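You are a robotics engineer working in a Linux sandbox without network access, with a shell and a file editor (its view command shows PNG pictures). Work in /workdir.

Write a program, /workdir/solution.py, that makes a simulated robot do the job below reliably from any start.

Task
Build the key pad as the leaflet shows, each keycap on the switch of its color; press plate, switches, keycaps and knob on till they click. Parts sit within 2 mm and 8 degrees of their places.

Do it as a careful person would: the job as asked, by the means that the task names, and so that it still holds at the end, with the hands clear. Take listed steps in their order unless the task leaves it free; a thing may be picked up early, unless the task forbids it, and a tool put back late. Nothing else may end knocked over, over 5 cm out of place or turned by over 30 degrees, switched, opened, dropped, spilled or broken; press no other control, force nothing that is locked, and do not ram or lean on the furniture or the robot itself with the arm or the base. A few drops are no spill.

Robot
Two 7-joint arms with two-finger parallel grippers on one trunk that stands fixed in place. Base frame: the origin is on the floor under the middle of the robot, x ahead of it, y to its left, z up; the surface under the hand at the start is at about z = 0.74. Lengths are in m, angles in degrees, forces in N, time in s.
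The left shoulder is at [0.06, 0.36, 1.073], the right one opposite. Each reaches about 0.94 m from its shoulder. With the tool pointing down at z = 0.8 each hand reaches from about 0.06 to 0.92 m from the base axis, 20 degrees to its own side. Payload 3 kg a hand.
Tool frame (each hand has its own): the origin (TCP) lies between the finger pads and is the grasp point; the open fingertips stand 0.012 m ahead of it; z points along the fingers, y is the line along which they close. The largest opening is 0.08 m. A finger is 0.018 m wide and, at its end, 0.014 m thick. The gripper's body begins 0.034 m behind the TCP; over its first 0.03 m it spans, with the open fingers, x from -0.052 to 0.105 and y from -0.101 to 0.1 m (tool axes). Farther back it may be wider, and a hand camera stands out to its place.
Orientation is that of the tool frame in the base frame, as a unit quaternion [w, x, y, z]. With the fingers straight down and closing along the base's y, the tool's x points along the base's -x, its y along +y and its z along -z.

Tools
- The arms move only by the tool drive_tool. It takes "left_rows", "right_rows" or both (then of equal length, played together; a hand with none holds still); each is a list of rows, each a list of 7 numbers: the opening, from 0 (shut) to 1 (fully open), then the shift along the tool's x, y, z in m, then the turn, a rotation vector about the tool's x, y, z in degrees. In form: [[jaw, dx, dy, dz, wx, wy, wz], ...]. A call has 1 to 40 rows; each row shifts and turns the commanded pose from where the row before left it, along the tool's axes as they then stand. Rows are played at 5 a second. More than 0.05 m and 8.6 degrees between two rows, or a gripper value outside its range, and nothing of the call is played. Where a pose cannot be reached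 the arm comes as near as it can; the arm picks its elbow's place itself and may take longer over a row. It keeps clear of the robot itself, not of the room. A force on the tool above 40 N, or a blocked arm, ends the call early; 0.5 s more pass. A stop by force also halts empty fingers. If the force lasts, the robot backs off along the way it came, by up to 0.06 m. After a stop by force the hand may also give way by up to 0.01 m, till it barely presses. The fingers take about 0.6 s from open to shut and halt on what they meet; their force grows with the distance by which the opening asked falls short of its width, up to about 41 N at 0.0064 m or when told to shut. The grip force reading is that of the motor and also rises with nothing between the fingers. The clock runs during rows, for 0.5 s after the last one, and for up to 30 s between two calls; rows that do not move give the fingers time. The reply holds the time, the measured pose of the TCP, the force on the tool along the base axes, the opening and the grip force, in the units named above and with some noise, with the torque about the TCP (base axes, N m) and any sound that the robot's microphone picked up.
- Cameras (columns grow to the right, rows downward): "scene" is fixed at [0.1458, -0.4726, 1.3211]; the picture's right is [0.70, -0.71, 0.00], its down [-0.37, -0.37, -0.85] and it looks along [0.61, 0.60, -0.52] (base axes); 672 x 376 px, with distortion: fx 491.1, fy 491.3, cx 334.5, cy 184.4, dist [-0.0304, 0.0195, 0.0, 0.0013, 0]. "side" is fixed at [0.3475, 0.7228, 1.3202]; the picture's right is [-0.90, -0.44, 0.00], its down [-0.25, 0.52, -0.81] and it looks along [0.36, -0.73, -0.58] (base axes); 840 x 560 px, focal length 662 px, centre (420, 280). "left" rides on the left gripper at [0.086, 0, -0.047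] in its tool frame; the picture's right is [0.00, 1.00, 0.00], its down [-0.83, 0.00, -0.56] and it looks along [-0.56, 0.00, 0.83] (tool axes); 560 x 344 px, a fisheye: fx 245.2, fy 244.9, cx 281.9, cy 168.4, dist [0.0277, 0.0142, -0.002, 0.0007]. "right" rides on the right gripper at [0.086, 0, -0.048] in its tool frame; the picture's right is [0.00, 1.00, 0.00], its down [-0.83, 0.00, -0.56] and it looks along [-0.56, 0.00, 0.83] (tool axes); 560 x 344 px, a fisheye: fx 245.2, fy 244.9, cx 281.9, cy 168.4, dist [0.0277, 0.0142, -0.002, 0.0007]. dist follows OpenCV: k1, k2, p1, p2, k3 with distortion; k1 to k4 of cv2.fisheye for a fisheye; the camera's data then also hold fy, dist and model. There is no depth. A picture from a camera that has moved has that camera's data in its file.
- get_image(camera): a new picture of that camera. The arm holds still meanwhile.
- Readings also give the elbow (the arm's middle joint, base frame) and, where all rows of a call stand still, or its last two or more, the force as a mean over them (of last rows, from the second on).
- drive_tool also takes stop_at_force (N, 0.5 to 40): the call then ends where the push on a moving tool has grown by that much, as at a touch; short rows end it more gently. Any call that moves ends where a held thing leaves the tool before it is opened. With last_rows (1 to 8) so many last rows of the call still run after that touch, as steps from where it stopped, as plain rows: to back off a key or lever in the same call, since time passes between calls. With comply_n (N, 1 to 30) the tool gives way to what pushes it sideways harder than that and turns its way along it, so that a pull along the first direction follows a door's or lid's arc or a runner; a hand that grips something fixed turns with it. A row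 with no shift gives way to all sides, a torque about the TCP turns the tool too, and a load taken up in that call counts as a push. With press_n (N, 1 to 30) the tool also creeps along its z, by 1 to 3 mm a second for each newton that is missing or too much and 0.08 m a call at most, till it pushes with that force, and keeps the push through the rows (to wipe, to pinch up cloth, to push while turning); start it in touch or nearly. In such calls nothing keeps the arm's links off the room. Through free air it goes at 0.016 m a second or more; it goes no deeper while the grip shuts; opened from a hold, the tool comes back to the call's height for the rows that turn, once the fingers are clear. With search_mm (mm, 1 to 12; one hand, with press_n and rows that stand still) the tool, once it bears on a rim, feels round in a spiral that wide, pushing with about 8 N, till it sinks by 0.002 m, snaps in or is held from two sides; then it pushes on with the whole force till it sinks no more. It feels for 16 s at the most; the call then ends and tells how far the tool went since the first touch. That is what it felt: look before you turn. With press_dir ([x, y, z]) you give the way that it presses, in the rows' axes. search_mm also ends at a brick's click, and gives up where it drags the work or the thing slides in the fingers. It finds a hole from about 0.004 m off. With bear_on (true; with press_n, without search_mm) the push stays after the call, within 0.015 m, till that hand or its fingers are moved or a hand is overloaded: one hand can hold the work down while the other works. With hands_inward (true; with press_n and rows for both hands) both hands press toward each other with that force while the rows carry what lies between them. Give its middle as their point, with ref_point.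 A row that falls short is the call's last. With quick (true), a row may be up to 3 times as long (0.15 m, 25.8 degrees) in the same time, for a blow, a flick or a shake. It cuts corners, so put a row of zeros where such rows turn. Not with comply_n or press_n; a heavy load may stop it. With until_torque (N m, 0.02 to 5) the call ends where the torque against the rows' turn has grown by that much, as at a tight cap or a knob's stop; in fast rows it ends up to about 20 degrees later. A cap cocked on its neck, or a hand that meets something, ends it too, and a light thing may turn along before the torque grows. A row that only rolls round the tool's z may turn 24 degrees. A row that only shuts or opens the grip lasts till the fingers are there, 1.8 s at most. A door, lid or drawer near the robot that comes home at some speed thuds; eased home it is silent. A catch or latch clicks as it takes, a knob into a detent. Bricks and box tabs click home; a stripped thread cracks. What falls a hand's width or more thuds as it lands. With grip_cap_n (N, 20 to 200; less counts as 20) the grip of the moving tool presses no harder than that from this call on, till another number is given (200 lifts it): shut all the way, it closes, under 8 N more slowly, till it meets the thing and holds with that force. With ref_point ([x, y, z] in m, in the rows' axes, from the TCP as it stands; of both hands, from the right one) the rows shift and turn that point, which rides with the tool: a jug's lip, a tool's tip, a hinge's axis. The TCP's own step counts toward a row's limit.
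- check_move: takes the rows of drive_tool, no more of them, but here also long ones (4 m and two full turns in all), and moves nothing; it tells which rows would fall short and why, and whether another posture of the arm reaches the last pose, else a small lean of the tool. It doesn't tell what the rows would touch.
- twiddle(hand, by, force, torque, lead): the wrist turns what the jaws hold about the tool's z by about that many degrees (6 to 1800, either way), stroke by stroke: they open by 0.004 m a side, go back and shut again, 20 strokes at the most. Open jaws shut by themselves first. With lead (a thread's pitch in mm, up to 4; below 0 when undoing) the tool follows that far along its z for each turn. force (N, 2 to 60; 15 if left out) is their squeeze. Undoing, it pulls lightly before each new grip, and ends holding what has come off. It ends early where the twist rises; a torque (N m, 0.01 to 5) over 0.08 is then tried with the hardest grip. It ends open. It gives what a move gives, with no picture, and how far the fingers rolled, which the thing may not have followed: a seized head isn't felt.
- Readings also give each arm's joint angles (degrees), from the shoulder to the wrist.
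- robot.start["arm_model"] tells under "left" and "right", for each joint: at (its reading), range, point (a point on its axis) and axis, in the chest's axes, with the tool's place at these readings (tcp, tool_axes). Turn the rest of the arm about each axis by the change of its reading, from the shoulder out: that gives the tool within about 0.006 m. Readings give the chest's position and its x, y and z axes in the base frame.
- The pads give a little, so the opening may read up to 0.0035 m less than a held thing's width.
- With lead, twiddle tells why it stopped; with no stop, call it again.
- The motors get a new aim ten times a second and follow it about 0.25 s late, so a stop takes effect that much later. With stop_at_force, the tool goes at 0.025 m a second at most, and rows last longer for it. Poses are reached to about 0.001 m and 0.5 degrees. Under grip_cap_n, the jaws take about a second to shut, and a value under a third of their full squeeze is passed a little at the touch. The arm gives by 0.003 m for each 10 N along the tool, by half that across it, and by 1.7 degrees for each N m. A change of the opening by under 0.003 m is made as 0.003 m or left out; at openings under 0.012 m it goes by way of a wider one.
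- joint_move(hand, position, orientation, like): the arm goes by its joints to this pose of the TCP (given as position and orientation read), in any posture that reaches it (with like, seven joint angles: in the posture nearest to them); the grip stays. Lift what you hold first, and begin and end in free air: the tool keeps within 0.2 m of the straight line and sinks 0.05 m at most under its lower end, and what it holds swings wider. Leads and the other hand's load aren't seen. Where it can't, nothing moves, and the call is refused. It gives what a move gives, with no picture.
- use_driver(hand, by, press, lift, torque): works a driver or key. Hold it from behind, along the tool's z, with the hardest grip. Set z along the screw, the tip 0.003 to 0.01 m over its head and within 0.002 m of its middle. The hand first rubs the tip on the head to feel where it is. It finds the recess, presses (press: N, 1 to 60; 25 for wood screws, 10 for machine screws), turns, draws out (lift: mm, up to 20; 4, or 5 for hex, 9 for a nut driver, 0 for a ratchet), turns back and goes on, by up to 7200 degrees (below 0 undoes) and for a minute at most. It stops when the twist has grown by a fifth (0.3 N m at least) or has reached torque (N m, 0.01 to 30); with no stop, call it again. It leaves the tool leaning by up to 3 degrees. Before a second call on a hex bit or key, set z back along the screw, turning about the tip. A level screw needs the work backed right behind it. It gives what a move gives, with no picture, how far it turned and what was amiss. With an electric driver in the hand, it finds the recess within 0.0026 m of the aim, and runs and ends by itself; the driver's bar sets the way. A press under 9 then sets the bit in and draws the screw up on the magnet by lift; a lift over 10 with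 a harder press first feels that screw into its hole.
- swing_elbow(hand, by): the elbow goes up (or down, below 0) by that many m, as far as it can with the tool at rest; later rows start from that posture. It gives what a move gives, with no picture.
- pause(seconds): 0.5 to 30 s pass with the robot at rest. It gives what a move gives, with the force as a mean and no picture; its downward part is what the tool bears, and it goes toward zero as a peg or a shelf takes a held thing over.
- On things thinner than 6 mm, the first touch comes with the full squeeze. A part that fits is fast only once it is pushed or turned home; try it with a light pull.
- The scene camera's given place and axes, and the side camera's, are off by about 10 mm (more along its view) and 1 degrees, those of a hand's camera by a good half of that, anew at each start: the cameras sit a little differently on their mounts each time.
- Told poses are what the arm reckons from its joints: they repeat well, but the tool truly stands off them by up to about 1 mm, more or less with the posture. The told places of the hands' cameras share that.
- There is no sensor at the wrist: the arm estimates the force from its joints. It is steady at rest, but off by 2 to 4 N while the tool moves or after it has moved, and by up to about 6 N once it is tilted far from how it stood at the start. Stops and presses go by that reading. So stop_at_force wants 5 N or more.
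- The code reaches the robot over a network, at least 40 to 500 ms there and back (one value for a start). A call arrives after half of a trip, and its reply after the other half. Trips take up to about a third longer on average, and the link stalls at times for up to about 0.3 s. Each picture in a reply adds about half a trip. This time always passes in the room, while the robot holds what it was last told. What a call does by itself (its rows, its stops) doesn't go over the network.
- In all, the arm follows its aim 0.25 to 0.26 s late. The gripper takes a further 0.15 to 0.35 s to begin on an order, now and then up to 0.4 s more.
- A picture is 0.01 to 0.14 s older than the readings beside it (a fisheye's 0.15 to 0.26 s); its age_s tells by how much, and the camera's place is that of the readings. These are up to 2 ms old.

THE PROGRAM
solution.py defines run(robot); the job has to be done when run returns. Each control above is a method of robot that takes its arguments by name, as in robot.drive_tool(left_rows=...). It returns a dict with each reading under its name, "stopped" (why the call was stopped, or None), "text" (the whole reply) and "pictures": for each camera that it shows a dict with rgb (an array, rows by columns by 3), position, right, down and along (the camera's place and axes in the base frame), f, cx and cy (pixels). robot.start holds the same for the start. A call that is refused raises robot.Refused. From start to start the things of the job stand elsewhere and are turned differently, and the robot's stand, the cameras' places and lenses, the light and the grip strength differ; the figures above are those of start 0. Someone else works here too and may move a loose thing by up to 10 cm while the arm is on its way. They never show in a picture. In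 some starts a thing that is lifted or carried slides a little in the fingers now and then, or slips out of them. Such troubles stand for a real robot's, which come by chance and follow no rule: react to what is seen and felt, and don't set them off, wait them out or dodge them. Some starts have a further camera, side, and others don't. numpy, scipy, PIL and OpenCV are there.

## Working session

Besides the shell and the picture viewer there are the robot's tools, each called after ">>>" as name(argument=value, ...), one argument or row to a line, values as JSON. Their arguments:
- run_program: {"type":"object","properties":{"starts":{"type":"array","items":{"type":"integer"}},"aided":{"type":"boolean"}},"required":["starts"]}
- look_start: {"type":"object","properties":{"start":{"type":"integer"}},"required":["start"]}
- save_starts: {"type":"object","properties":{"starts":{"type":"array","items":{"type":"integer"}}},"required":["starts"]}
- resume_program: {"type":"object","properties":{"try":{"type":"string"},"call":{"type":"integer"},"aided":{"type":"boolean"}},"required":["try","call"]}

Start 0 reads:
t: 0.0
left_position: [0.4882, 0.226, 1.0664]
left_orientation: [0.0, 0.001, 1.0, 0.0]
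left_ft_force: [0.0, 0.0, 0.0]
left_ft_torque: [0.0, 0.0, 0.0]
left_gripper_width: 0.0801
left_gripper_force: 0.1
left_joint angles: [9.8, -16.8, 7.2, 137.5, 2.4, 59.2, 15.4]
left_elbow: [0.0462, 0.3518, 1.399]
right_position: [0.5554, -0.2849, 1.0705]
right_orientation: [0.0, 0.0, 1.0, 0.0]
right_ft_force: [0.0, 0.0, 0.0]
right_ft_torque: [0.0, 0.0, 0.0]
right_gripper_width: 0.0801
right_gripper_force: 0.0
right_joint angles: [5.2, -7.8, 3.3, 127.6, 0.5, 60.2, 8.2]
right_elbow: [0.0982, -0.3519, 1.3971]
chest position: [0.0001, -0.0001, 1.073]
chest axes: [[1.0, 0.0, 0.0], [0.0, 1.0, 0.0], [0.0, 0.0, 1.0]]
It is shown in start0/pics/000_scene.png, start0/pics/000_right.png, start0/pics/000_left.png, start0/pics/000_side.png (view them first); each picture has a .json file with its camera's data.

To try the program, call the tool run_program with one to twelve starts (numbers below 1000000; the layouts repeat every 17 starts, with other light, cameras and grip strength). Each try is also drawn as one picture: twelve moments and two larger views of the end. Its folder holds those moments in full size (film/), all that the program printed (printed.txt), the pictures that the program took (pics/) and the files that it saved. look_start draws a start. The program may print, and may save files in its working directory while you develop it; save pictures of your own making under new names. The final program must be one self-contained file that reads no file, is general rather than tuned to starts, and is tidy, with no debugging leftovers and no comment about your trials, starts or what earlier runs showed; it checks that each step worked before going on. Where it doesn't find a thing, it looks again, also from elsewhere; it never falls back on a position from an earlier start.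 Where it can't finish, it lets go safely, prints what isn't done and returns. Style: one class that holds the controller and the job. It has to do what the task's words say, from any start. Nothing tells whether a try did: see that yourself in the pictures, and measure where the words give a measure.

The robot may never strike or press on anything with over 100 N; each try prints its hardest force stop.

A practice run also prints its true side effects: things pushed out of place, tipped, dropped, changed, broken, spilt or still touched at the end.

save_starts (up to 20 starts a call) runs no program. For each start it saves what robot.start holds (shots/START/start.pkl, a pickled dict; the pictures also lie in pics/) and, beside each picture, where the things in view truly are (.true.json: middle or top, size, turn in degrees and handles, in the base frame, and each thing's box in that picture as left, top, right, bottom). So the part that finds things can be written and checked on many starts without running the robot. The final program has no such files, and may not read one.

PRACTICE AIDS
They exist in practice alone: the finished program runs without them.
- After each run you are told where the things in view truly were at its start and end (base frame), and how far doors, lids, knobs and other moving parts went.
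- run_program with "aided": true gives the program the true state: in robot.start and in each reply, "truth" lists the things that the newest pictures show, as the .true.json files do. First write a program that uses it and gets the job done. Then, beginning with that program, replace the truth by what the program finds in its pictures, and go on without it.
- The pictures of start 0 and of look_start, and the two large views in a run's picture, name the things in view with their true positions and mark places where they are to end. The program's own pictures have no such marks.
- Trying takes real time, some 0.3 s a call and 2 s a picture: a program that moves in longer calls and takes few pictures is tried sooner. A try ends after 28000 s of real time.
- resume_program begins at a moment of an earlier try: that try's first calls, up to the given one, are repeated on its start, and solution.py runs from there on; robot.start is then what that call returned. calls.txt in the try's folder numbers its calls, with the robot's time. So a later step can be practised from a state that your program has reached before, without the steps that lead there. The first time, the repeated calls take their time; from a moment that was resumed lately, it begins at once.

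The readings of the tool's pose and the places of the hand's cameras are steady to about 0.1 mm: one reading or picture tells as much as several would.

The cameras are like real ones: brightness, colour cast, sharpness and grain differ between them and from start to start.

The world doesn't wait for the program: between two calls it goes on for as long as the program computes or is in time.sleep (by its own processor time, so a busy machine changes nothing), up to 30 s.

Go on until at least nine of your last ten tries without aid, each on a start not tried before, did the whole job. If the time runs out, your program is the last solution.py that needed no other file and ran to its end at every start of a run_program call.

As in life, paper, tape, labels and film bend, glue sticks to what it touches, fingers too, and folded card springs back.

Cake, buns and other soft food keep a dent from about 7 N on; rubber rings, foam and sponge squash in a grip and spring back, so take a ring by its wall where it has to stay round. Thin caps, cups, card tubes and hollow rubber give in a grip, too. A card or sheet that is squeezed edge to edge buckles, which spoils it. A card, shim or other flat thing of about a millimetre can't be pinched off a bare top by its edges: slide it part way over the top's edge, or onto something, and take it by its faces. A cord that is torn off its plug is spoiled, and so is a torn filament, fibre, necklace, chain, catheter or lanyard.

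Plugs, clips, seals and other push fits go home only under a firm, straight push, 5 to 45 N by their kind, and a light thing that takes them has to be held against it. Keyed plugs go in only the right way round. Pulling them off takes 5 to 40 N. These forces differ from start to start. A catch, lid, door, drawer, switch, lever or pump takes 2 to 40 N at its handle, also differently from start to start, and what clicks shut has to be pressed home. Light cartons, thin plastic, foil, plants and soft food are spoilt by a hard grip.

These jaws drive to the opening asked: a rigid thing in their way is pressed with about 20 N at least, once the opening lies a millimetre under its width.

```bash
cd /workdir; ls -laR . | head -50; for f in start0/pics/*.json; do echo $f; cat $f; echo; done; nproc; free -g; python3 -V; pip list 2>/dev/null
```

```text
.:
total 16
drwxr-xr-x  4 agent agent 4096 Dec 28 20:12 .
drwxr-xr-x 22 root  root  4096 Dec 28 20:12 ..
drwxr-xr-x  2 agent agent 4096 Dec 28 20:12 pics
drwxr-xr-x  3 agent agent 4096 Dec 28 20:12 start0

./pics:
total 8
drwxr-xr-x 2 agent agent 4096 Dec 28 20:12 .
drwxr-xr-x 4 agent agent 4096 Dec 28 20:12 ..

./start0:
total 12
drwxr-xr-x 3 agent agent 4096 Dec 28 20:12 .
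drwxr-xr-x 4 agent agent 4096 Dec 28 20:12 ..
drwxr-xr-x 2 agent agent 4096 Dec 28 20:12 pics

./start0/pics:
total 1612
drwxr-xr-x 2 agent agent   4096 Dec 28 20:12 .
drwxr-xr-x 3 agent agent   4096 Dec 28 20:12 ..
-rw-r--r-- 1 agent agent    269 Jan  1  1970 000_left.json
-rw-r--r-- 1 agent agent 283732 Jan  1  1970 000_left.png
-rw-r--r-- 1 agent agent    272 Jan  1  1970 000_right.json
-rw-r--r-- 1 agent agent 262435 Jan  1  1970 000_right.png
-rw-r--r-- 1 agent agent    271 Jan  1  1970 000_scene.json
-rw-r--r-- 1 agent agent 384849 Jan  1  1970 000_scene.png
-rw-r--r-- 1 agent agent    199 Jan  1  1970 000_side.json
-rw-r--r-- 1 agent agent 687646 Jan  1  1970 000_side.png
start0/pics/000_left.json
{"position": [0.4031, 0.227, 1.1138], "right": [0.0012, 1.0, 0.0018], "down": [0.8269, -0.0019, 0.5624], "along": [0.5624, 0.0008, -0.8269], "f": 245.2, "cx": 281.9, "cy": 168.4, "fy": 244.9, "dist": [0.0277, 0.0142, -0.002, 0.0007], "model": "fisheye", "age_s": 0.203}
start0/pics/000_right.json
{"position": [0.4688, -0.2849, 1.1171], "right": [-0.0001, 1.0, 0.0014], "down": [0.8272, -0.0008, 0.5619], "along": [0.5619, 0.0013, -0.8272], "f": 245.2, "cx": 281.9, "cy": 168.4, "fy": 244.9, "dist": [0.0277, 0.0142, -0.002, 0.0007], "model": "fisheye", "age_s": 0.208}
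start0/pics/000_scene.json
{"position": [0.1458, -0.4726, 1.3211], "right": [0.7031, -0.7111, 0.0], "down": [-0.37, -0.3658, -0.854], "along": [0.6073, 0.6004, -0.5203], "f": 491.1, "cx": 334.5, "cy": 184.4, "fy": 491.3, "dist": [-0.0304, 0.0195, 0.0, 0.0013, 0], "model": "radial", "age_s": 0.027}
start0/pics/000_side.json
{"position": [0.3475, 0.7228, 1.3202], "right": [-0.8991, -0.4377, 0.0], "down": [-0.2539, 0.5217, -0.8145], "along": [0.3565, -0.7323, -0.5802], "f": 661.7, "cx": 420.0, "cy": 280.0, "age_s": 0.028}
2
               total        used        free      shared  buff/cache   available
Mem:               3           0           3           0           0           3
Swap:              0           0           0
Python 3.13.15
```

View /workdir/start0/pics/000_scene.png

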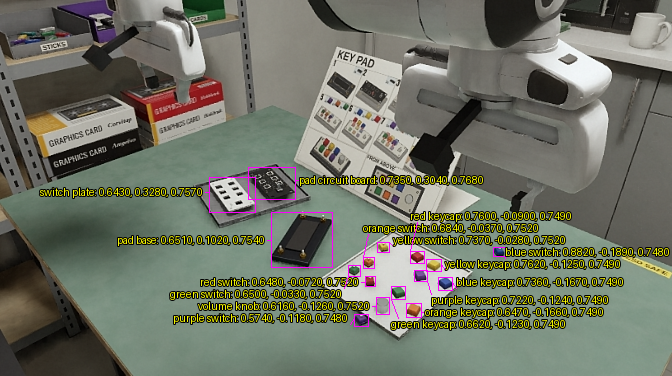

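View /workdir/start0/pics/000_right.png

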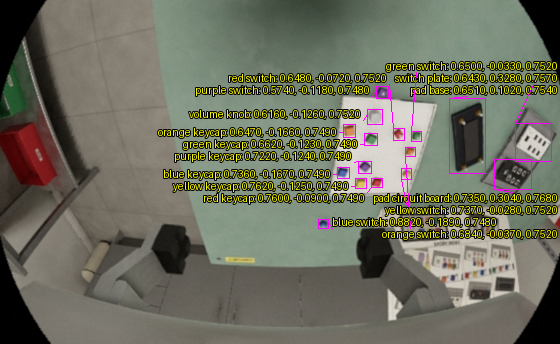

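View /workdir/start0/pics/000_left.png

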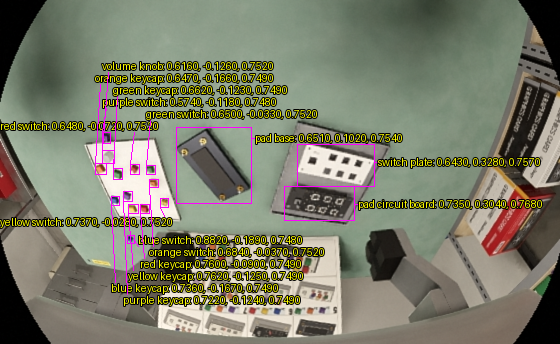

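View /workdir/start0/pics/000_side.png

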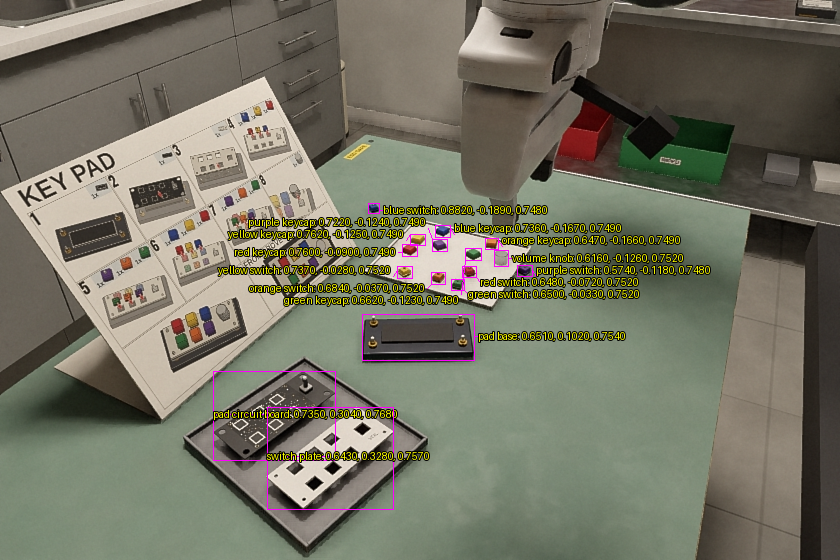

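>>> save_starts(
  starts=[0,1,2,3,4,5,6,7,8,9,10,11,12,13,14,15,16],
)

```text
shots/0: start.pkl, pics/000_scene.true.json, pics/000_right.true.json, pics/000_left.true.json, pics/000_side.true.json
shots/1: start.pkl, pics/000_scene.true.json, pics/000_right.true.json, pics/000_left.true.json, pics/000_side.true.json
shots/2: start.pkl, pics/000_scene.true.json, pics/000_right.true.json, pics/000_left.true.json, pics/000_side.true.json
shots/3: start.pkl, pics/000_scene.true.json, pics/000_right.true.json, pics/000_left.true.json, pics/000_side.true.json
shots/4: start.pkl, pics/000_scene.true.json, pics/000_right.true.json, pics/000_left.true.json, pics/000_side.true.json
shots/5: start.pkl, pics/000_scene.true.json, pics/000_right.true.json, pics/000_left.true.json, pics/000_side.true.json
shots/6: start.pkl, pics/000_scene.true.json, pics/000_right.true.json, pics/000_left.true.json, pics/000_side.true.json
shots/7: start.pkl, pics/000_scene.true.json, pics/000_right.true.json, pics/000_left.true.json, pics/000_side.true.json
shots/8: start.pkl, pics/000_scene.true.json, pics/000_right.true.json, pics/000_left.true.json, pics/000_side.true.json
shots/9: start.pkl, pics/000_scene.true.json, pics/000_right.true.json, pics/000_left.true.json, pics/000_side.true.json
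shots/10: start.pkl, pics/000_scene.true.json, pics/000_right.true.json, pics/000_left.true.json, pics/000_side.true.json
shots/11: start.pkl, pics/000_scene.true.json, pics/000_right.true.json, pics/000_left.true.json, pics/000_side.true.json
shots/12: start.pkl, pics/000_scene.true.json, pics/000_right.true.json, pics/000_left.true.json, pics/000_side.true.json
shots/13: start.pkl, pics/000_scene.true.json, pics/000_right.true.json, pics/000_left.true.json, pics/000_side.true.json
shots/14: start.pkl, pics/000_scene.true.json, pics/000_right.true.json, pics/000_left.true.json, pics/000_side.true.json
shots/15: start.pkl, pics/000_scene.true.json, pics/000_right.true.json, pics/000_left.true.json, pics/000_side.true.json
shots/16: start.pkl, pics/000_scene.true.json, pics/000_right.true.json, pics/000_left.true.json, pics/000_side.true.json
```

```bash
cd /workdir; ls -R shots/0; cat shots/0/pics/000_side.true.json; echo; python3 -c "
import pickle
d=pickle.load(open('shots/0/start.pkl','rb'))
for k,v in d.items():
    if k=='pictures':
        for c,p in v.items(): print(c,{a:(b if a!='rgb' else b.shape) for a,b in p.items()})
    else: print(k,':',v)
"; python3 -c "
import numpy,scipy,PIL,cv2;print(numpy.__version__,scipy.__version__,PIL.__version__,cv2.__version__)"; python3 -c "import matplotlib"; python3 -c "import torch"; python3 -c "import sklearn"; which gcc g++ cc
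```

```text
shots/0:
pics
start.pkl

shots/0/pics:
000_left.json
000_left.png
000_left.true.json
000_right.json
000_right.png
000_right.true.json
000_scene.json
000_scene.png
000_scene.true.json
000_side.json
000_side.png
000_side.true.json
{"time_s": 0.0, "things": [{"name": "pad base", "centre": [0.651, 0.102, 0.754], "size": [0.146, 0.074, 0.029], "yaw": -152.0, "tilt": 0, "foot_top_z": [0.74, 0.769], "box": [362, 314, 474, 360]}, {"name": "pad circuit board", "centre": [0.735, 0.304, 0.768], "size": [0.132, 0.058, 0.023], "yaw": -105.0, "tilt": 0, "foot_top_z": [0.756, 0.779], "box": [213, 371, 335, 460]}, {"name": "switch plate", "centre": [0.643, 0.328, 0.757], "size": [0.132, 0.058, 0.003], "yaw": -105.0, "tilt": 0, "foot_top_z": [0.756, 0.759], "box": [267, 407, 393, 509]}, {"name": "red switch", "centre": [0.648, -0.072, 0.752], "size": [0.016, 0.016, 0.015], "yaw": 47.0, "tilt": 0, "foot_top_z": [0.744, 0.759], "box": [462, 266, 476, 277]}, {"name": "yellow switch", "centre": [0.737, -0.028, 0.752], "size": [0.016, 0.016, 0.015], "yaw": -27.0, "tilt": 0, "foot_top_z": [0.744, 0.759], "box": [397, 266, 412, 278]}, {"name": "blue switch", "centre": [0.882, -0.189, 0.748], "size": [0.016, 0.016, 0.015], "yaw": 142.0, "tilt": 0, "foot_top_z": [0.74, 0.755], "box": [368, 203, 379, 213]}, {"name": "green switch", "centre": [0.65, -0.033, 0.752], "size": [0.016, 0.016, 0.015], "yaw": -176.0, "tilt": 0, "foot_top_z": [0.744, 0.759], "box": [451, 279, 464, 290]}, {"name": "orange switch", "centre": [0.684, -0.037, 0.752], "size": [0.016, 0.016, 0.015], "yaw": -94.0, "tilt": 0, "foot_top_z": [0.744, 0.759], "box": [431, 272, 445, 284]}, {"name": "purple switch", "centre": [0.574, -0.118, 0.748], "size": [0.016, 0.016, 0.015], "yaw": -18.0, "tilt": 0, "foot_top_z": [0.74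, 0.755], "box": [517, 265, 532, 276]}, {"name": "red keycap", "centre": [0.76, -0.09, 0.749], "size": [0.018, 0.018, 0.01], "yaw": 170.0, "tilt": 0, "foot_top_z": [0.744, 0.754], "box": [402, 244, 417, 256]}, {"name": "yellow keycap", "centre": [0.762, -0.125, 0.749], "size": [0.018, 0.018, 0.01], "yaw": -90.0, "tilt": 0, "foot_top_z": [0.744, 0.754], "box": [410, 234, 425, 245]}, {"name": "blue keycap", "centre": [0.736, -0.167, 0.749], "size": [0.018, 0.018, 0.01], "yaw": 76.0, "tilt": 0, "foot_top_z": [0.744, 0.754], "box": [435, 225, 450, 237]}, {"name": "green keycap", "centre": [0.662, -0.123, 0.749], "size": [0.018, 0.018, 0.01], "yaw": -113.0, "tilt": 0, "foot_top_z": [0.744, 0.754], "box": [465, 248, 481, 260]}, {"name": "orange keycap", "centre": [0.647, -0.166, 0.749], "size": [0.018, 0.018, 0.01], "yaw": 104.0, "tilt": 0, "foot_top_z": [0.744, 0.754], "box": [485, 238, 498, 249]}, {"name": "purple keycap", "centre": [0.722, -0.124, 0.749], "size": [0.018, 0.018, 0.01], "yaw": -35.0, "tilt": 0, "foot_top_z": [0.744, 0.754], "box": [432, 239, 447, 251]}, {"name": "volume knob", "centre": [0.616, -0.126, 0.752], "size": [0.021, 0.021, 0.017], "yaw": -19.0, "tilt": 0, "foot_top_z": [0.744, 0.761], "box": [494, 250, 508, 266]}]}
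stopped : None
text : t: 0.0
left_position: [0.4882, 0.226, 1.0664]
left_orientation: [0.0, 0.001, 1.0, 0.0]
left_ft_force: [0.0, 0.0, 0.0]
left_ft_torque: [0.0, 0.0, 0.0]
left_gripper_width: 0.0801
left_gripper_force: 0.1
left_joint angles: [9.8, -16.8, 7.2, 137.5, 2.4, 59.2, 15.4]
left_elbow: [0.0462, 0.3518, 1.399]
right_position: [0.5554, -0.2849, 1.0705]
right_orientation: [0.0, 0.0, 1.0, 0.0]
right_ft_force: [0.0, 0.0, 0.0]
right_ft_torque: [0.0, 0.0, 0.0]
right_gripper_width: 0.0801
right_gripper_force: 0.0
right_joint angles: [5.2, -7.8, 3.3, 127.6, 0.5, 60.2, 8.2]
right_elbow: [0.0982, -0.3519, 1.3971]
chest position: [0.0001, -0.0001, 1.073]
chest axes: [[1.0, 0.0, 0.0], [0.0, 1.0, 0.0], [0.0, 0.0, 1.0]]
t : 0.0
left_position : [0.4882, 0.226, 1.0664]
left_orientation : [0.0, 0.001, 1.0, 0.0]
left_ft_force : [0.0, 0.0, 0.0]
left_ft_torque : [0.0, 0.0, 0.0]
left_gripper_width : 0.0801
left_gripper_force : 0.1
left_joint angles : [9.8, -16.8, 7.2, 137.5, 2.4, 59.2, 15.4]
left_elbow : [0.0462, 0.3518, 1.399]
right_position : [0.5554, -0.2849, 1.0705]
right_orientation : [0.0, 0.0, 1.0, 0.0]
right_ft_force : [0.0, 0.0, 0.0]
right_ft_torque : [0.0, 0.0, 0.0]
right_gripper_width : 0.0801
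right_gripper_force : 0.0
right_joint angles : [5.2, -7.8, 3.3, 127.6, 0.5, 60.2, 8.2]
right_elbow : [0.0982, -0.3519, 1.3971]
chest position : [0.0001, -0.0001, 1.073]
chest axes : [[1.0, 0.0, 0.0], [0.0, 1.0, 0.0], [0.0, 0.0, 1.0]]
scene {'position': array([ 0.1458, -0.4726,  1.3211]), 'right': array([ 0.7031, -0.7111,  0.    ]), 'down': array([-0.37  , -0.3658, -0.854 ]), 'along': array([ 0.6073,  0.6004, -0.5203]), 'f': 491.1, 'cx': 334.5, 'cy': 184.4, 'fy': 491.3, 'dist': array([-0.0304,  0.0195,  0.    ,  0.0013,  0.    ]), 'model': 'radial', 'age_s': 0.027, 'rgb': (376, 672, 3)}
right {'position': array([ 0.4688, -0.2849,  1.1171]), 'right': array([-1.0e-04,  1.0e+00,  1.4e-03]), 'down': array([ 8.272e-01, -8.000e-04,  5.619e-01]), 'along': array([ 0.5619,  0.0013, -0.8272]), 'f': 245.2, 'cx': 281.9, 'cy': 168.4, 'fy': 244.9, 'dist': array([ 0.0277,  0.0142, -0.002 ,  0.0007]), 'model': 'fisheye', 'age_s': 0.208, 'rgb': (344, 560, 3)}
left {'position': array([0.4031, 0.227 , 1.1138]), 'right': array([0.0012, 1.    , 0.0018]), 'down': array([ 0.8269, -0.0019,  0.5624]), 'along': array([ 5.624e-01,  8.000e-04, -8.269e-01]), 'f': 245.2, 'cx': 281.9, 'cy': 168.4, 'fy': 244.9, 'dist': array([ 0.0277,  0.0142, -0.002 ,  0.0007]), 'model': 'fisheye', 'age_s': 0.203, 'rgb': (344, 560, 3)}
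side {'position': array([0.3475, 0.7228, 1.3202]), 'right': array([-0.8991, -0.4377,  0.    ]), 'down': array([-0.2539,  0.5217, -0.8145]), 'along': array([ 0.3565, -0.7323, -0.5802]), 'f': 661.7, 'cx': 420.0, 'cy': 280.0, 'age_s': 0.028, 'rgb': (560, 840, 3)}
arm_model : {'left': {'at': [9.83, -16.76, 7.17, 137.46, 2.4, 59.19, 15.4], 'range': [[-164.0, 164.0], [-99.0, 99.0], [-164.0, 164.0], [6.0, 174.0], [-164.0, 164.0], [-33.0, 179.0], [-209.0, 119.0]], 'point': [[0.06, 0.36, 0.0], [0.06, 0.36, 0.0], [-0.0298, 0.3756, 0.3026], [0.0457, 0.352, 0.3262], [0.4033, 0.2494, 0.2004], [0.4033, 0.2494, 0.2004], [0.4881, 0.226, 0.0934]], 'axis': [[0.0, 0.0, -1.0], [0.1708, 0.9853, 0.0], [0.2842, -0.0493, -0.9575], [0.2873, 0.9572, 0.036], [-0.8279, 0.2292, 0.512], [0.2668, 0.9637, 0.0001], [-0.0003, 0.0, 1.0]], 'slides': [False, False, False, False, False, False, False], 'tcp': [0.4882, 0.226, -0.0066], 'tool_axes': [[-1.0, 0.0014, -0.0003], [0.0014, 1.0, 0.0], [0.0003, 0.0, -1.0]]}, 'right': {'at': [5.17, -7.78, 3.34, 127.62, 0.5, 60.18, 8.23], 'range': [[-164.0, 164.0], [-99.0, 99.0], [-164.0, 164.0], [6.0, 174.0], [-164.0, 164.0], [-33.0, 179.0], [-209.0, 119.0]], 'point': [[0.06, -0.36, 0.0], [0.06, -0.36, 0.0], [0.0174, -0.3639, 0.3131], [0.0982, -0.3517, 0.3242], [0.4684, -0.2975, 0.2047], [0.4684, -0.2975, 0.2047], [0.5554, -0.2849, 0.0976]], 'axis': [[0.0, 0.0, 1.0], [-0.0901, 0.9959, 0.0], [-0.1349, -0.0122, 0.9908], [-0.1475, 0.989, -0.0079], [0.8584, 0.124, -0.4977], [-0.1432, 0.9897, -0.0003], [-0.0004, -0.0004, -1.0]], 'slides': [False, False, False, False, False, False, False], 'tcp': [0.5554, -0.2849, -0.0024], 'tool_axes': [[-1.0, 0.0, 0.0004], [0.0, 1.0, -0.0004], [-0.0004, -0.0004, -1.0]]}}
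2.3.5 1.16.1 12.3.0 4.12.0Traceback (most recent call last):
  File "<string>", line 1, in <module>
    import matplotlib
ModuleNotFoundError: No module named 'matplotlib'
Traceback (most recent call last):
  File "<string>", line 1, in <module>
    import torch
ModuleNotFoundError: No module named 'torch'
Traceback (most recent call last):
  File "<string>", line 1, in <module>
    import sklearn
ModuleNotFoundError: No module named 'sklearn'
which: no gcc in (/usr/local/sbin:/usr/local/bin:/usr/sbin:/usr/bin:/sbin:/bin)
which: no g++ in (/usr/local/sbin:/usr/local/bin:/usr/sbin:/usr/bin:/sbin:/bin)
which: no cc in (/usr/local/sbin:/usr/local/bin:/usr/sbin:/usr/bin:/sbin:/bin)
```

```bash
cd /workdir; mkdir -p v; cat > /tmp/m.py <<'E'
import pickle,numpy as np,cv2,json,glob
ims=[]
for s in range(17):
    d=pickle.load(open(f'shots/{s}/start.pkl','rb'))
    p=d['pictures']
    print(s,list(p),p['scene']['position'],p['scene']['along'],p['scene']['rgb'].shape,p['scene']['f'],p['left']['rgb'].shape,p['left']['f'],d['left_position'],d['right_position'],d['chest position'])
    ims.append(p['scene']['rgb'])
    T={}
    for f in glob.glob(f'shots/{s}/pics/*.true.json'):
        for t in json.load(open(f))['things']: T[t['name']]=t
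    print('   ',len(T),[(n,T[n]['centre'],T[n]['yaw'],T[n]['size']) for n in T if 'pad' in n or 'plate' in n])
    print('   ',[(n,T[n]['centre'],T[n]['tilt']) for n in T if not('pad' in n or 'plate' in n)])
ims.append(ims[0]*0)
for k in range(3):
    a=ims[k*6:k*6+6]
    a=[cv2.resize(x,(672,376)) for x in a]
    cv2.imwrite(f'v/m{k}.png',np.vstack([np.hstack(a[i*2:i*2+2]) for i in range(3)])[...,::-1])
E
python3 /tmp/m.py
```

```text
0 ['scene', 'right', 'left', 'side'] [ 0.1458 -0.4726  1.3211] [ 0.6073  0.6004 -0.5203] (376, 672, 3) 491.1 (344, 560, 3) 245.2 [0.4882, 0.226, 1.0664] [0.5554, -0.2849, 1.0705] [0.0001, -0.0001, 1.073]
    16 [('pad base', [0.651, 0.102, 0.754], -152.0, [0.146, 0.074, 0.029]), ('pad circuit board', [0.735, 0.304, 0.768], -105.0, [0.132, 0.058, 0.023]), ('switch plate', [0.643, 0.328, 0.757], -105.0, [0.132, 0.058, 0.003])]
    [('red switch', [0.648, -0.072, 0.752], 0), ('yellow switch', [0.737, -0.028, 0.752], 0), ('blue switch', [0.882, -0.189, 0.748], 0), ('green switch', [0.65, -0.033, 0.752], 0), ('orange switch', [0.684, -0.037, 0.752], 0), ('purple switch', [0.574, -0.118, 0.748], 0), ('red keycap', [0.76, -0.09, 0.749], 0), ('yellow keycap', [0.762, -0.125, 0.749], 0), ('blue keycap', [0.736, -0.167, 0.749], 0), ('green keycap', [0.662, -0.123, 0.749], 0), ('orange keycap', [0.647, -0.166, 0.749], 0), ('purple keycap', [0.722, -0.124, 0.749], 0), ('volume knob', [0.616, -0.126, 0.752], 0)]
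1 ['scene', 'right', 'left', 'side'] [1.1447 0.5163 1.3651] [-0.5121 -0.6254 -0.5888] (376, 672, 3) 491.1 (344, 560, 3) 245.2 [0.5675, 0.2224, 1.0569] [0.6335, -0.1666, 1.0031] [-0.0001, 0.0001, 1.073]
    16 [('pad base', [0.735, -0.081, 0.754], -10.0, [0.146, 0.074, 0.029]), ('pad circuit board', [0.626, -0.395, 0.765], 86.0, [0.132, 0.058, 0.023]), ('switch plate', [0.745, -0.33, 0.757], 86.0, [0.132, 0.058, 0.003])]
    [('red switch', [0.722, 0.029, 0.752], 0), ('yellow switch', [0.8, 0.136, 0.752], 0), ('blue switch', [0.748, 0.153, 0.752], 0), ('green switch', [0.785, 0.037, 0.752], 0), ('orange switch', [0.791, 0.172, 0.752], 1), ('purple switch', [0.785, 0.081, 0.752], 0), ('red keycap', [0.699, 0.084, 0.749], 0), ('yellow keycap', [0.638, 0.125, 0.749], 0), ('blue keycap', [0.638, 0.037, 0.749], 0), ('green keycap', [0.638, 0.081, 0.749], 0), ('orange keycap', [0.631, 0.165, 0.749], 0), ('purple keycap', [0.73, -0.005, 0.745], 0), ('volume knob', [0.698, 0.153, 0.752], 0)]
2 ['scene', 'right', 'left', 'side'] [ 1.2217 -0.2136  1.4049] [-0.7241  0.2305 -0.65  ] (376, 672, 3) 440.4 (344, 560, 3) 245.2 [0.6033, 0.2169, 1.0035] [0.613, -0.3162, 1.0462] [0.0001, -0.0, 1.073]
    16 [('pad base', [0.667, 0.123, 0.754], -30.0, [0.146, 0.074, 0.029]), ('pad circuit board', [0.745, 0.308, 0.767], 49.0, [0.132, 0.058, 0.023]), ('switch plate', [0.64, 0.329, 0.757], -91.0, [0.132, 0.058, 0.003])]
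    [('red switch', [0.8, 0.004, 0.748], 0), ('yellow switch', [0.639, -0.155, 0.752], 0), ('blue switch', [0.805, -0.185, 0.748], 0), ('green switch', [0.595, -0.055, 0.752], 1), ('orange switch', [0.606, -0.104, 0.752], 0), ('purple switch', [0.72, -0.129, 0.752], 0), ('red keycap', [0.602, -0.155, 0.749], 0), ('yellow keycap', [0.776, -0.144, 0.749], 0), ('blue keycap', [0.781, -0.038, 0.749], 0), ('green keycap', [0.659, -0.033, 0.749], 0), ('orange keycap', [0.808, -0.087, 0.745], 0), ('purple keycap', [0.725, -0.048, 0.749], 0), ('volume knob', [0.657, -0.108, 0.752], 0)]
3 ['scene', 'right', 'left', 'side'] [1.2538 0.0241 1.3628] [-0.8068  0.04   -0.5895] (376, 672, 3) 491.1 (344, 560, 3) 245.2 [0.5446, 0.2335, 1.0561] [0.576, -0.239, 1.0437] [0.0001, -0.0, 1.0729]
    16 [('pad base', [0.72, 0.118, 0.754], -87.0, [0.146, 0.074, 0.029]), ('pad circuit board', [0.746, 0.308, 0.768], -92.0, [0.132, 0.058, 0.023]), ('switch plate', [0.651, 0.312, 0.757], -92.0, [0.132, 0.058, 0.003])]
    [('red switch', [0.607, -0.064, 0.752], 0), ('yellow switch', [0.615, -0.125, 0.752], 0), ('blue switch', [0.658, -0.161, 0.752], 0), ('green switch', [0.646, -0.045, 0.752], 0), ('orange switch', [0.684, 0.009, 0.748], 0), ('purple switch', [0.615, -0.081, 0.752], 0), ('red keycap', [0.608, -0.156, 0.749], 0), ('yellow keycap', [0.685, -0.082, 0.749], 0), ('blue keycap', [0.739, -0.026, 0.749], 0), ('green keycap', [0.722, -0.096, 0.749], 0), ('orange keycap', [0.677, -0.126, 0.749], 0), ('purple keycap', [0.68, -0.045, 0.749], 0), ('volume knob', [0.733, -0.162, 0.752], 0)]
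4 ['scene', 'right', 'left', 'side'] [0.9012 0.3402 1.4981] [-0.1987 -0.6134 -0.7644] (376, 672, 3) 456.0 (344, 560, 3) 245.2 [0.6383, 0.1161, 1.0854] [0.6062, -0.3264, 1.043] [-0.0, 0.0002, 1.073]
    16 [('pad base', [0.637, -0.224, 0.754], 172.0, [0.146, 0.074, 0.029]), ('pad circuit board', [0.61, -0.404, 0.768], 89.0, [0.132, 0.058, 0.023]), ('switch plate', [0.705, -0.405, 0.757], 89.0, [0.132, 0.058, 0.003])]
    [('red switch', [0.75, -0.026, 0.752], 0), ('yellow switch', [0.735, 0.025, 0.752], 0), ('blue switch', [0.703, -0.002, 0.752], 0), ('green switch', [0.735, -0.063, 0.752], 0), ('orange switch', [0.774, -0.098, 0.748], 0), ('purple switch', [0.593, 0.073, 0.752], 1), ('red keycap', [0.663, 0.003, 0.749], 0), ('yellow keycap', [0.717, 0.071, 0.749], 0), ('blue keycap', [0.645, 0.07, 0.749], 0), ('green keycap', [0.678, -0.036, 0.749], 0), ('orange keycap', [0.604, 0.037, 0.749], 0), ('purple keycap', [0.741, -0.109, 0.745], 0), ('volume knob', [0.601, -0.024, 0.752], 0)]
5 ['scene', 'right', 'left', 'side'] [1.1035 0.583  1.4278] [-0.5341 -0.6022 -0.5934] (376, 672, 3) 491.1 (344, 560, 3) 245.2 [0.5074, 0.3098, 1.0834] [0.5805, -0.1574, 1.0457] [-0.0001, -0.0001, 1.073]
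    16 [('pad base', [0.648, -0.075, 0.754], 101.0, [0.146, 0.074, 0.029]), ('pad circuit board', [0.608, -0.315, 0.768], 104.0, [0.132, 0.058, 0.023]), ('switch plate', [0.705, -0.265, 0.757], 90.0, [0.132, 0.058, 0.003])]
    [('red switch', [0.676, 0.07, 0.752], 0), ('yellow switch', [0.674, 0.117, 0.752], 0), ('blue switch', [0.751, 0.065, 0.752], 1), ('green switch', [0.593, 0.214, 0.752], 0), ('orange switch', [0.603, 0.044, 0.748], 0), ('purple switch', [0.752, 0.102, 0.752], 1), ('red keycap', [0.714, 0.072, 0.749], 0), ('yellow keycap', [0.588, 0.175, 0.749], 0), ('blue keycap', [0.635, 0.039, 0.745], 0), ('green keycap', [0.588, 0.131, 0.749], 0), ('orange keycap', [0.636, 0.175, 0.749], 0), ('purple keycap', [0.578, 0.093, 0.749], 0), ('volume knob', [0.66, 0.213, 0.752], 0)]
6 ['scene', 'right', 'left', 'side'] [1.0654 0.6269 1.4198] [-0.446  -0.6629 -0.6014] (376, 672, 3) 491.1 (344, 560, 3) 245.2 [0.5111, 0.3242, 1.0165] [0.6577, -0.1749, 1.0509] [0.0001, -0.0001, 1.073]
    16 [('pad base', [0.71, -0.095, 0.754], -74.0, [0.146, 0.074, 0.029]), ('pad circuit board', [0.661, -0.295, 0.768], 135.0, [0.132, 0.058, 0.023]), ('switch plate', [0.757, -0.317, 0.757], 97.0, [0.132, 0.058, 0.003])]
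    [('red switch', [0.665, 0.157, 0.752], 0), ('yellow switch', [0.802, 0.131, 0.752], 1), ('blue switch', [0.826, 0.012, 0.749], 17), ('green switch', [0.688, 0.024, 0.752], 0), ('orange switch', [0.74, 0.056, 0.752], 0), ('purple switch', [0.8, 0.17, 0.752], 0), ('red keycap', [0.629, 0.146, 0.749], 0), ('yellow keycap', [0.629, 0.023, 0.749], 0), ('blue keycap', [0.624, 0.077, 0.749], 0), ('green keycap', [0.759, 0.167, 0.749], 0), ('orange keycap', [0.686, 0.125, 0.749], 0), ('purple keycap', [0.749, 0.115, 0.749], 0), ('volume knob', [0.71, 0.163, 0.752], 0)]
7 ['scene', 'right', 'left', 'side'] [1.2344 0.6073 1.0465] [-0.6217 -0.7614 -0.1838] (376, 672, 3) 491.1 (344, 560, 3) 245.2 [0.5934, 0.2263, 1.0428] [0.6455, -0.1955, 1.0623] [-0.0, 0.0, 1.0729]
    16 [('pad base', [0.696, -0.146, 0.754], -29.0, [0.146, 0.074, 0.029]), ('pad circuit board', [0.647, -0.447, 0.764], -102.0, [0.132, 0.058, 0.023]), ('switch plate', [0.755, -0.365, 0.757], 90.0, [0.132, 0.058, 0.003])]
    [('red switch', [0.793, 0.121, 0.752], 0), ('yellow switch', [0.597, 0.064, 0.748], 0), ('blue switch', [0.68, 0.039, 0.752], 0), ('green switch', [0.769, 0.027, 0.752], 0), ('orange switch', [0.758, -0.027, 0.752], 0), ('purple switch', [0.661, 0.074, 0.752], 0), ('red keycap', [0.801, 0.071, 0.749], 0), ('yellow keycap', [0.586, -0.054, 0.745], 0), ('blue keycap', [0.719, 0.029, 0.749], 0), ('green keycap', [0.732, 0.069, 0.749], 0), ('orange keycap', [0.654, 0.114, 0.749], 0), ('purple keycap', [0.683, -0.03, 0.749], 0), ('volume knob', [0.748, 0.119, 0.752], 0)]
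8 ['scene', 'right', 'left', 'side'] [1.1454 0.3153 1.4815] [-0.4897 -0.4881 -0.7225] (376, 672, 3) 481.4 (344, 560, 3) 245.2 [0.6197, 0.2029, 1.0245] [0.5692, -0.2532, 1.0232] [-0.0001, 0.0001, 1.073]
    16 [('pad base', [0.67, -0.168, 0.754], -34.0, [0.146, 0.074, 0.029]), ('pad circuit board', [0.604, -0.359, 0.768], 94.0, [0.132, 0.058, 0.023]), ('switch plate', [0.699, -0.352, 0.757], 94.0, [0.132, 0.058, 0.003])]
    [('red switch', [0.726, 0.031, 0.752], 0), ('yellow switch', [0.574, 0.025, 0.752], 0), ('blue switch', [0.606, 0.12, 0.752], 0), ('green switch', [0.735, -0.013, 0.752], 0), ('orange switch', [0.704, 0.066, 0.752], 0), ('purple switch', [0.706, 0.113, 0.752], 0), ('red keycap', [0.743, 0.118, 0.749], 0), ('yellow keycap', [0.675, -0.027, 0.749], 0), ('blue keycap', [0.588, -0.013, 0.749], 0), ('green keycap', [0.772, -0.055, 0.745], 0), ('orange keycap', [0.683, 0.013, 0.749], 0), ('purple keycap', [0.636, -0.013, 0.749], 0), ('volume knob', [0.72, -0.071, 0.748], 0)]
9 ['scene', 'right', 'left', 'side'] [1.1788 0.4224 1.4617] [-0.5358 -0.5648 -0.6276] (376, 672, 3) 473.6 (344, 560, 3) 245.2 [0.5884, 0.1829, 1.0816] [0.5874, -0.3738, 1.0667] [-0.0001, -0.0002, 1.0732]
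    16 [('pad base', [0.714, -0.223, 0.754], -90.0, [0.146, 0.074, 0.029]), ('pad circuit board', [0.667, -0.479, 0.767], 55.0, [0.132, 0.058, 0.023]), ('switch plate', [0.758, -0.416, 0.757], 89.0, [0.132, 0.058, 0.003])]
    [('red switch', [0.737, -0.019, 0.752], 0), ('yellow switch', [0.642, 0.055, 0.752], 0), ('blue switch', [0.78, -0.017, 0.752], 0), ('green switch', [0.73, 0.014, 0.752], 0), ('orange switch', [0.826, 0.077, 0.749], 13), ('purple switch', [0.746, 0.07, 0.752], 0), ('red keycap', [0.686, -0.019, 0.749], 0), ('yellow keycap', [0.768, 0.021, 0.749], 0), ('blue keycap', [0.638, -0.063, 0.749], 0), ('green keycap', [0.791, -0.078, 0.749], 0), ('orange keycap', [0.686, 0.025, 0.749], 0), ('purple keycap', [0.725, -0.08, 0.749], 0), ('volume knob', [0.71, 0.063, 0.752], 0)]
10 ['scene', 'right', 'left', 'side'] [1.0107 0.4154 1.6335] [-0.3073 -0.5179 -0.7983] (376, 672, 3) 491.1 (344, 560, 3) 245.2 [0.5707, 0.3254, 1.0678] [0.5766, -0.2573, 1.0345] [-0.0001, -0.0002, 1.0729]
    16 [('pad base', [0.686, -0.084, 0.754], 152.0, [0.146, 0.074, 0.029]), ('pad circuit board', [0.641, -0.27, 0.768], 109.0, [0.132, 0.058, 0.023]), ('switch plate', [0.752, -0.312, 0.757], 86.0, [0.132, 0.058, 0.003])]
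    [('red switch', [0.737, 0.081, 0.752], 0), ('yellow switch', [0.784, 0.027, 0.752], 0), ('blue switch', [0.615, 0.134, 0.752], 1), ('green switch', [0.8, 0.073, 0.752], 0), ('orange switch', [0.79, 0.124, 0.752], 0), ('purple switch', [0.647, 0.17, 0.752], 0), ('red keycap', [0.704, 0.053, 0.749], 0), ('yellow keycap', [0.69, 0.125, 0.749], 0), ('blue keycap', [0.745, 0.118, 0.749], 0), ('green keycap', [0.638, 0.081, 0.749], 0), ('orange keycap', [0.822, -0.003, 0.745], 0), ('purple keycap', [0.759, 0.163, 0.749], 0), ('volume knob', [0.71, 0.163, 0.752], 0)]
11 ['scene', 'right', 'left', 'side'] [ 0.9654 -0.0311  1.7099] [-0.2172 -0.0527 -0.9747] (376, 672, 3) 491.1 (344, 560, 3) 245.2 [0.5116, 0.1603, 1.0879] [0.5539, -0.2083, 1.0849] [0.0, 0.0, 1.073]
    16 [('pad base', [0.704, -0.112, 0.754], -64.0, [0.146, 0.074, 0.029]), ('pad circuit board', [0.664, -0.3, 0.768], 90.0, [0.132, 0.058, 0.023]), ('switch plate', [0.759, -0.299, 0.757], 90.0, [0.132, 0.058, 0.003])]
    [('red switch', [0.738, 0.051, 0.752], 0), ('yellow switch', [0.739, 0.163, 0.752], 0), ('blue switch', [0.726, 0.086, 0.752], 0), ('green switch', [0.826, 0.023, 0.749], 13), ('orange switch', [0.792, 0.172, 0.752], 1), ('purple switch', [0.786, 0.04, 0.752], 0), ('red keycap', [0.638, 0.023, 0.749], 0), ('yellow keycap', [0.638, 0.125, 0.749], 0), ('blue keycap', [0.593, 0.164, 0.745], 0), ('green keycap', [0.728, 0.019, 0.749], 0), ('orange keycap', [0.701, 0.122, 0.749], 0), ('purple keycap', [0.686, 0.037, 0.749], 0), ('volume knob', [0.777, 0.076, 0.752], 0)]
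12 ['scene', 'right', 'left', 'side'] [0.9811 0.3583 1.6107] [-0.2491 -0.469  -0.8473] (376, 672, 3) 491.1 (344, 560, 3) 245.2 [0.4853, 0.2519, 1.0491] [0.6163, -0.1545, 1.0201] [0.0, -0.0001, 1.0731]
    16 [('pad base', [0.705, -0.133, 0.754], 12.0, [0.146, 0.074, 0.029]), ('pad circuit board', [0.643, -0.295, 0.768], -56.0, [0.132, 0.058, 0.023]), ('switch plate', [0.755, -0.307, 0.757], 90.0, [0.132, 0.058, 0.003])]
    [('red switch', [0.682, 0.094, 0.752], 0), ('yellow switch', [0.785, 0.125, 0.752], 0), ('blue switch', [0.747, 0.132, 0.752], 0), ('green switch', [0.784, 0.168, 0.752], 0), ('orange switch', [0.737, 0.037, 0.752], 0), ('purple switch', [0.776, 0.091, 0.752], 0), ('red keycap', [0.699, 0.035, 0.749], 0), ('yellow keycap', [0.629, 0.122, 0.749], 0), ('blue keycap', [0.734, 0.083, 0.749], 0), ('green keycap', [0.622, 0.07, 0.749], 0), ('orange keycap', [0.795, 0.023, 0.749], 0), ('purple keycap', [0.652, 0.165, 0.749], 0), ('volume knob', [0.71, 0.163, 0.752], 0)]
13 ['scene', 'right', 'left', 'side'] [1.2492 0.4485 1.3692] [-0.6259 -0.5745 -0.5275] (376, 672, 3) 491.1 (344, 560, 3) 245.2 [0.5143, 0.2065, 0.9994] [0.6208, -0.2938, 1.0688] [-0.0001, 0.0001, 1.0731]
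    16 [('pad base', [0.698, -0.241, 0.754], 159.0, [0.146, 0.074, 0.029]), ('pad circuit board', [0.651, -0.433, 0.766], 173.0, [0.132, 0.058, 0.023]), ('switch plate', [0.759, -0.415, 0.757], 91.0, [0.132, 0.058, 0.003])]
    [('red switch', [0.789, -0.028, 0.752], 0), ('yellow switch', [0.785, 0.025, 0.752], 0), ('blue switch', [0.598, -0.101, 0.748], 0), ('green switch', [0.696, -0.013, 0.752], 0), ('orange switch', [0.755, -0.068, 0.752], 0), ('purple switch', [0.748, 0.069, 0.752], 0), ('red keycap', [0.638, -0.026, 0.749], 0), ('yellow keycap', [0.625, 0.057, 0.749], 0), ('blue keycap', [0.638, -0.063, 0.749], 0), ('green keycap', [0.79, 0.061, 0.749], 0), ('orange keycap', [0.797, -0.072, 0.749], 0), ('purple keycap', [0.686, -0.063, 0.749], 0), ('volume knob', [0.749, -0.021, 0.752], 0)]
14 ['scene', 'right', 'left', 'side'] [1.2024 0.5368 1.409 ] [-0.6148 -0.5578 -0.5576] (376, 672, 3) 491.1 (344, 560, 3) 245.2 [0.5287, 0.2869, 1.0843] [0.5311, -0.2455, 1.0472] [0.0002, 0.0, 1.0728]
    16 [('pad base', [0.613, -0.122, 0.754], -83.0, [0.146, 0.074, 0.029]), ('pad circuit board', [0.61, -0.29, 0.767], -60.0, [0.132, 0.058, 0.023]), ('switch plate', [0.705, -0.315, 0.757], 90.0, [0.132, 0.058, 0.003])]
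    [('red switch', [0.594, 0.165, 0.752], 0), ('yellow switch', [0.592, 0.122, 0.752], 0), ('blue switch', [0.687, 0.125, 0.752], 0), ('green switch', [0.612, 0.031, 0.752], 0), ('orange switch', [0.775, 0.051, 0.748], 0), ('purple switch', [0.776, 0.118, 0.749], 14), ('red keycap', [0.776, 0.083, 0.745], 0), ('yellow keycap', [0.719, 0.168, 0.749], 0), ('blue keycap', [0.703, 0.034, 0.749], 0), ('green keycap', [0.602, 0.07, 0.749], 0), ('orange keycap', [0.646, 0.159, 0.749], 0), ('purple keycap', [0.663, 0.078, 0.749], 0), ('volume knob', [0.726, 0.116, 0.752], 0)]
15 ['scene', 'right', 'left', 'side'] [ 0.9949 -0.3431  1.4983] [-0.4137  0.4777 -0.7751] (376, 672, 3) 429.8 (344, 560, 3) 245.2 [0.5422, 0.2569, 1.0275] [0.5329, -0.242, 1.0062] [-0.0, 0.0, 1.0731]
    16 [('pad base', [0.701, 0.12, 0.754], -111.0, [0.146, 0.074, 0.029]), ('pad circuit board', [0.74, 0.315, 0.768], -90.0, [0.132, 0.058, 0.023]), ('switch plate', [0.645, 0.315, 0.757], -90.0, [0.132, 0.058, 0.003])]
    [('red switch', [0.738, -0.12, 0.752], 0), ('yellow switch', [0.784, -0.13, 0.752], 1), ('blue switch', [0.806, -0.01, 0.749], 13), ('green switch', [0.599, -0.131, 0.752], 0), ('orange switch', [0.699, -0.076, 0.752], 0), ('purple switch', [0.701, 0.006, 0.749], 16), ('red keycap', [0.771, -0.153, 0.749], 0), ('yellow keycap', [0.773, -0.085, 0.749], 0), ('blue keycap', [0.697, -0.127, 0.749], 0), ('green keycap', [0.762, -0.022, 0.749], 0), ('orange keycap', [0.745, -0.158, 0.749], 0), ('purple keycap', [0.657, -0.117, 0.749], 0), ('volume knob', [0.568, -0.076, 0.748], 0)]
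16 ['scene', 'right', 'left', 'side'] [ 0.9302 -0.0635  1.7317] [-0.2555 -0.0042 -0.9668] (376, 672, 3) 491.1 (344, 560, 3) 245.2 [0.5725, 0.2423, 1.025] [0.5666, -0.2968, 1.009] [0.0001, 0.0001, 1.0728]
    16 [('pad base', [0.669, -0.141, 0.754], -172.0, [0.146, 0.074, 0.029]), ('pad circuit board', [0.592, -0.442, 0.765], 26.0, [0.132, 0.058, 0.023]), ('switch plate', [0.703, -0.368, 0.757], 87.0, [0.132, 0.058, 0.003])]
    [('red switch', [0.657, 0.069, 0.752], 0), ('yellow switch', [0.545, 0.089, 0.749], 14), ('blue switch', [0.739, 0.032, 0.752], 0), ('green switch', [0.622, 0.117, 0.752], 0), ('orange switch', [0.701, -0.025, 0.752], 0), ('purple switch', [0.718, 0.145, 0.749], 14), ('red keycap', [0.603, 0.065, 0.749], 0), ('yellow keycap', [0.741, 0.077, 0.749], 0), ('blue keycap', [0.631, 0.025, 0.749], 0), ('green keycap', [0.64, -0.028, 0.749], 0), ('orange keycap', [0.658, 0.119, 0.749], 0), ('purple keycap', [0.545, 0.011, 0.745], 0), ('volume knob', [0.695, 0.078, 0.752], 0)]
```

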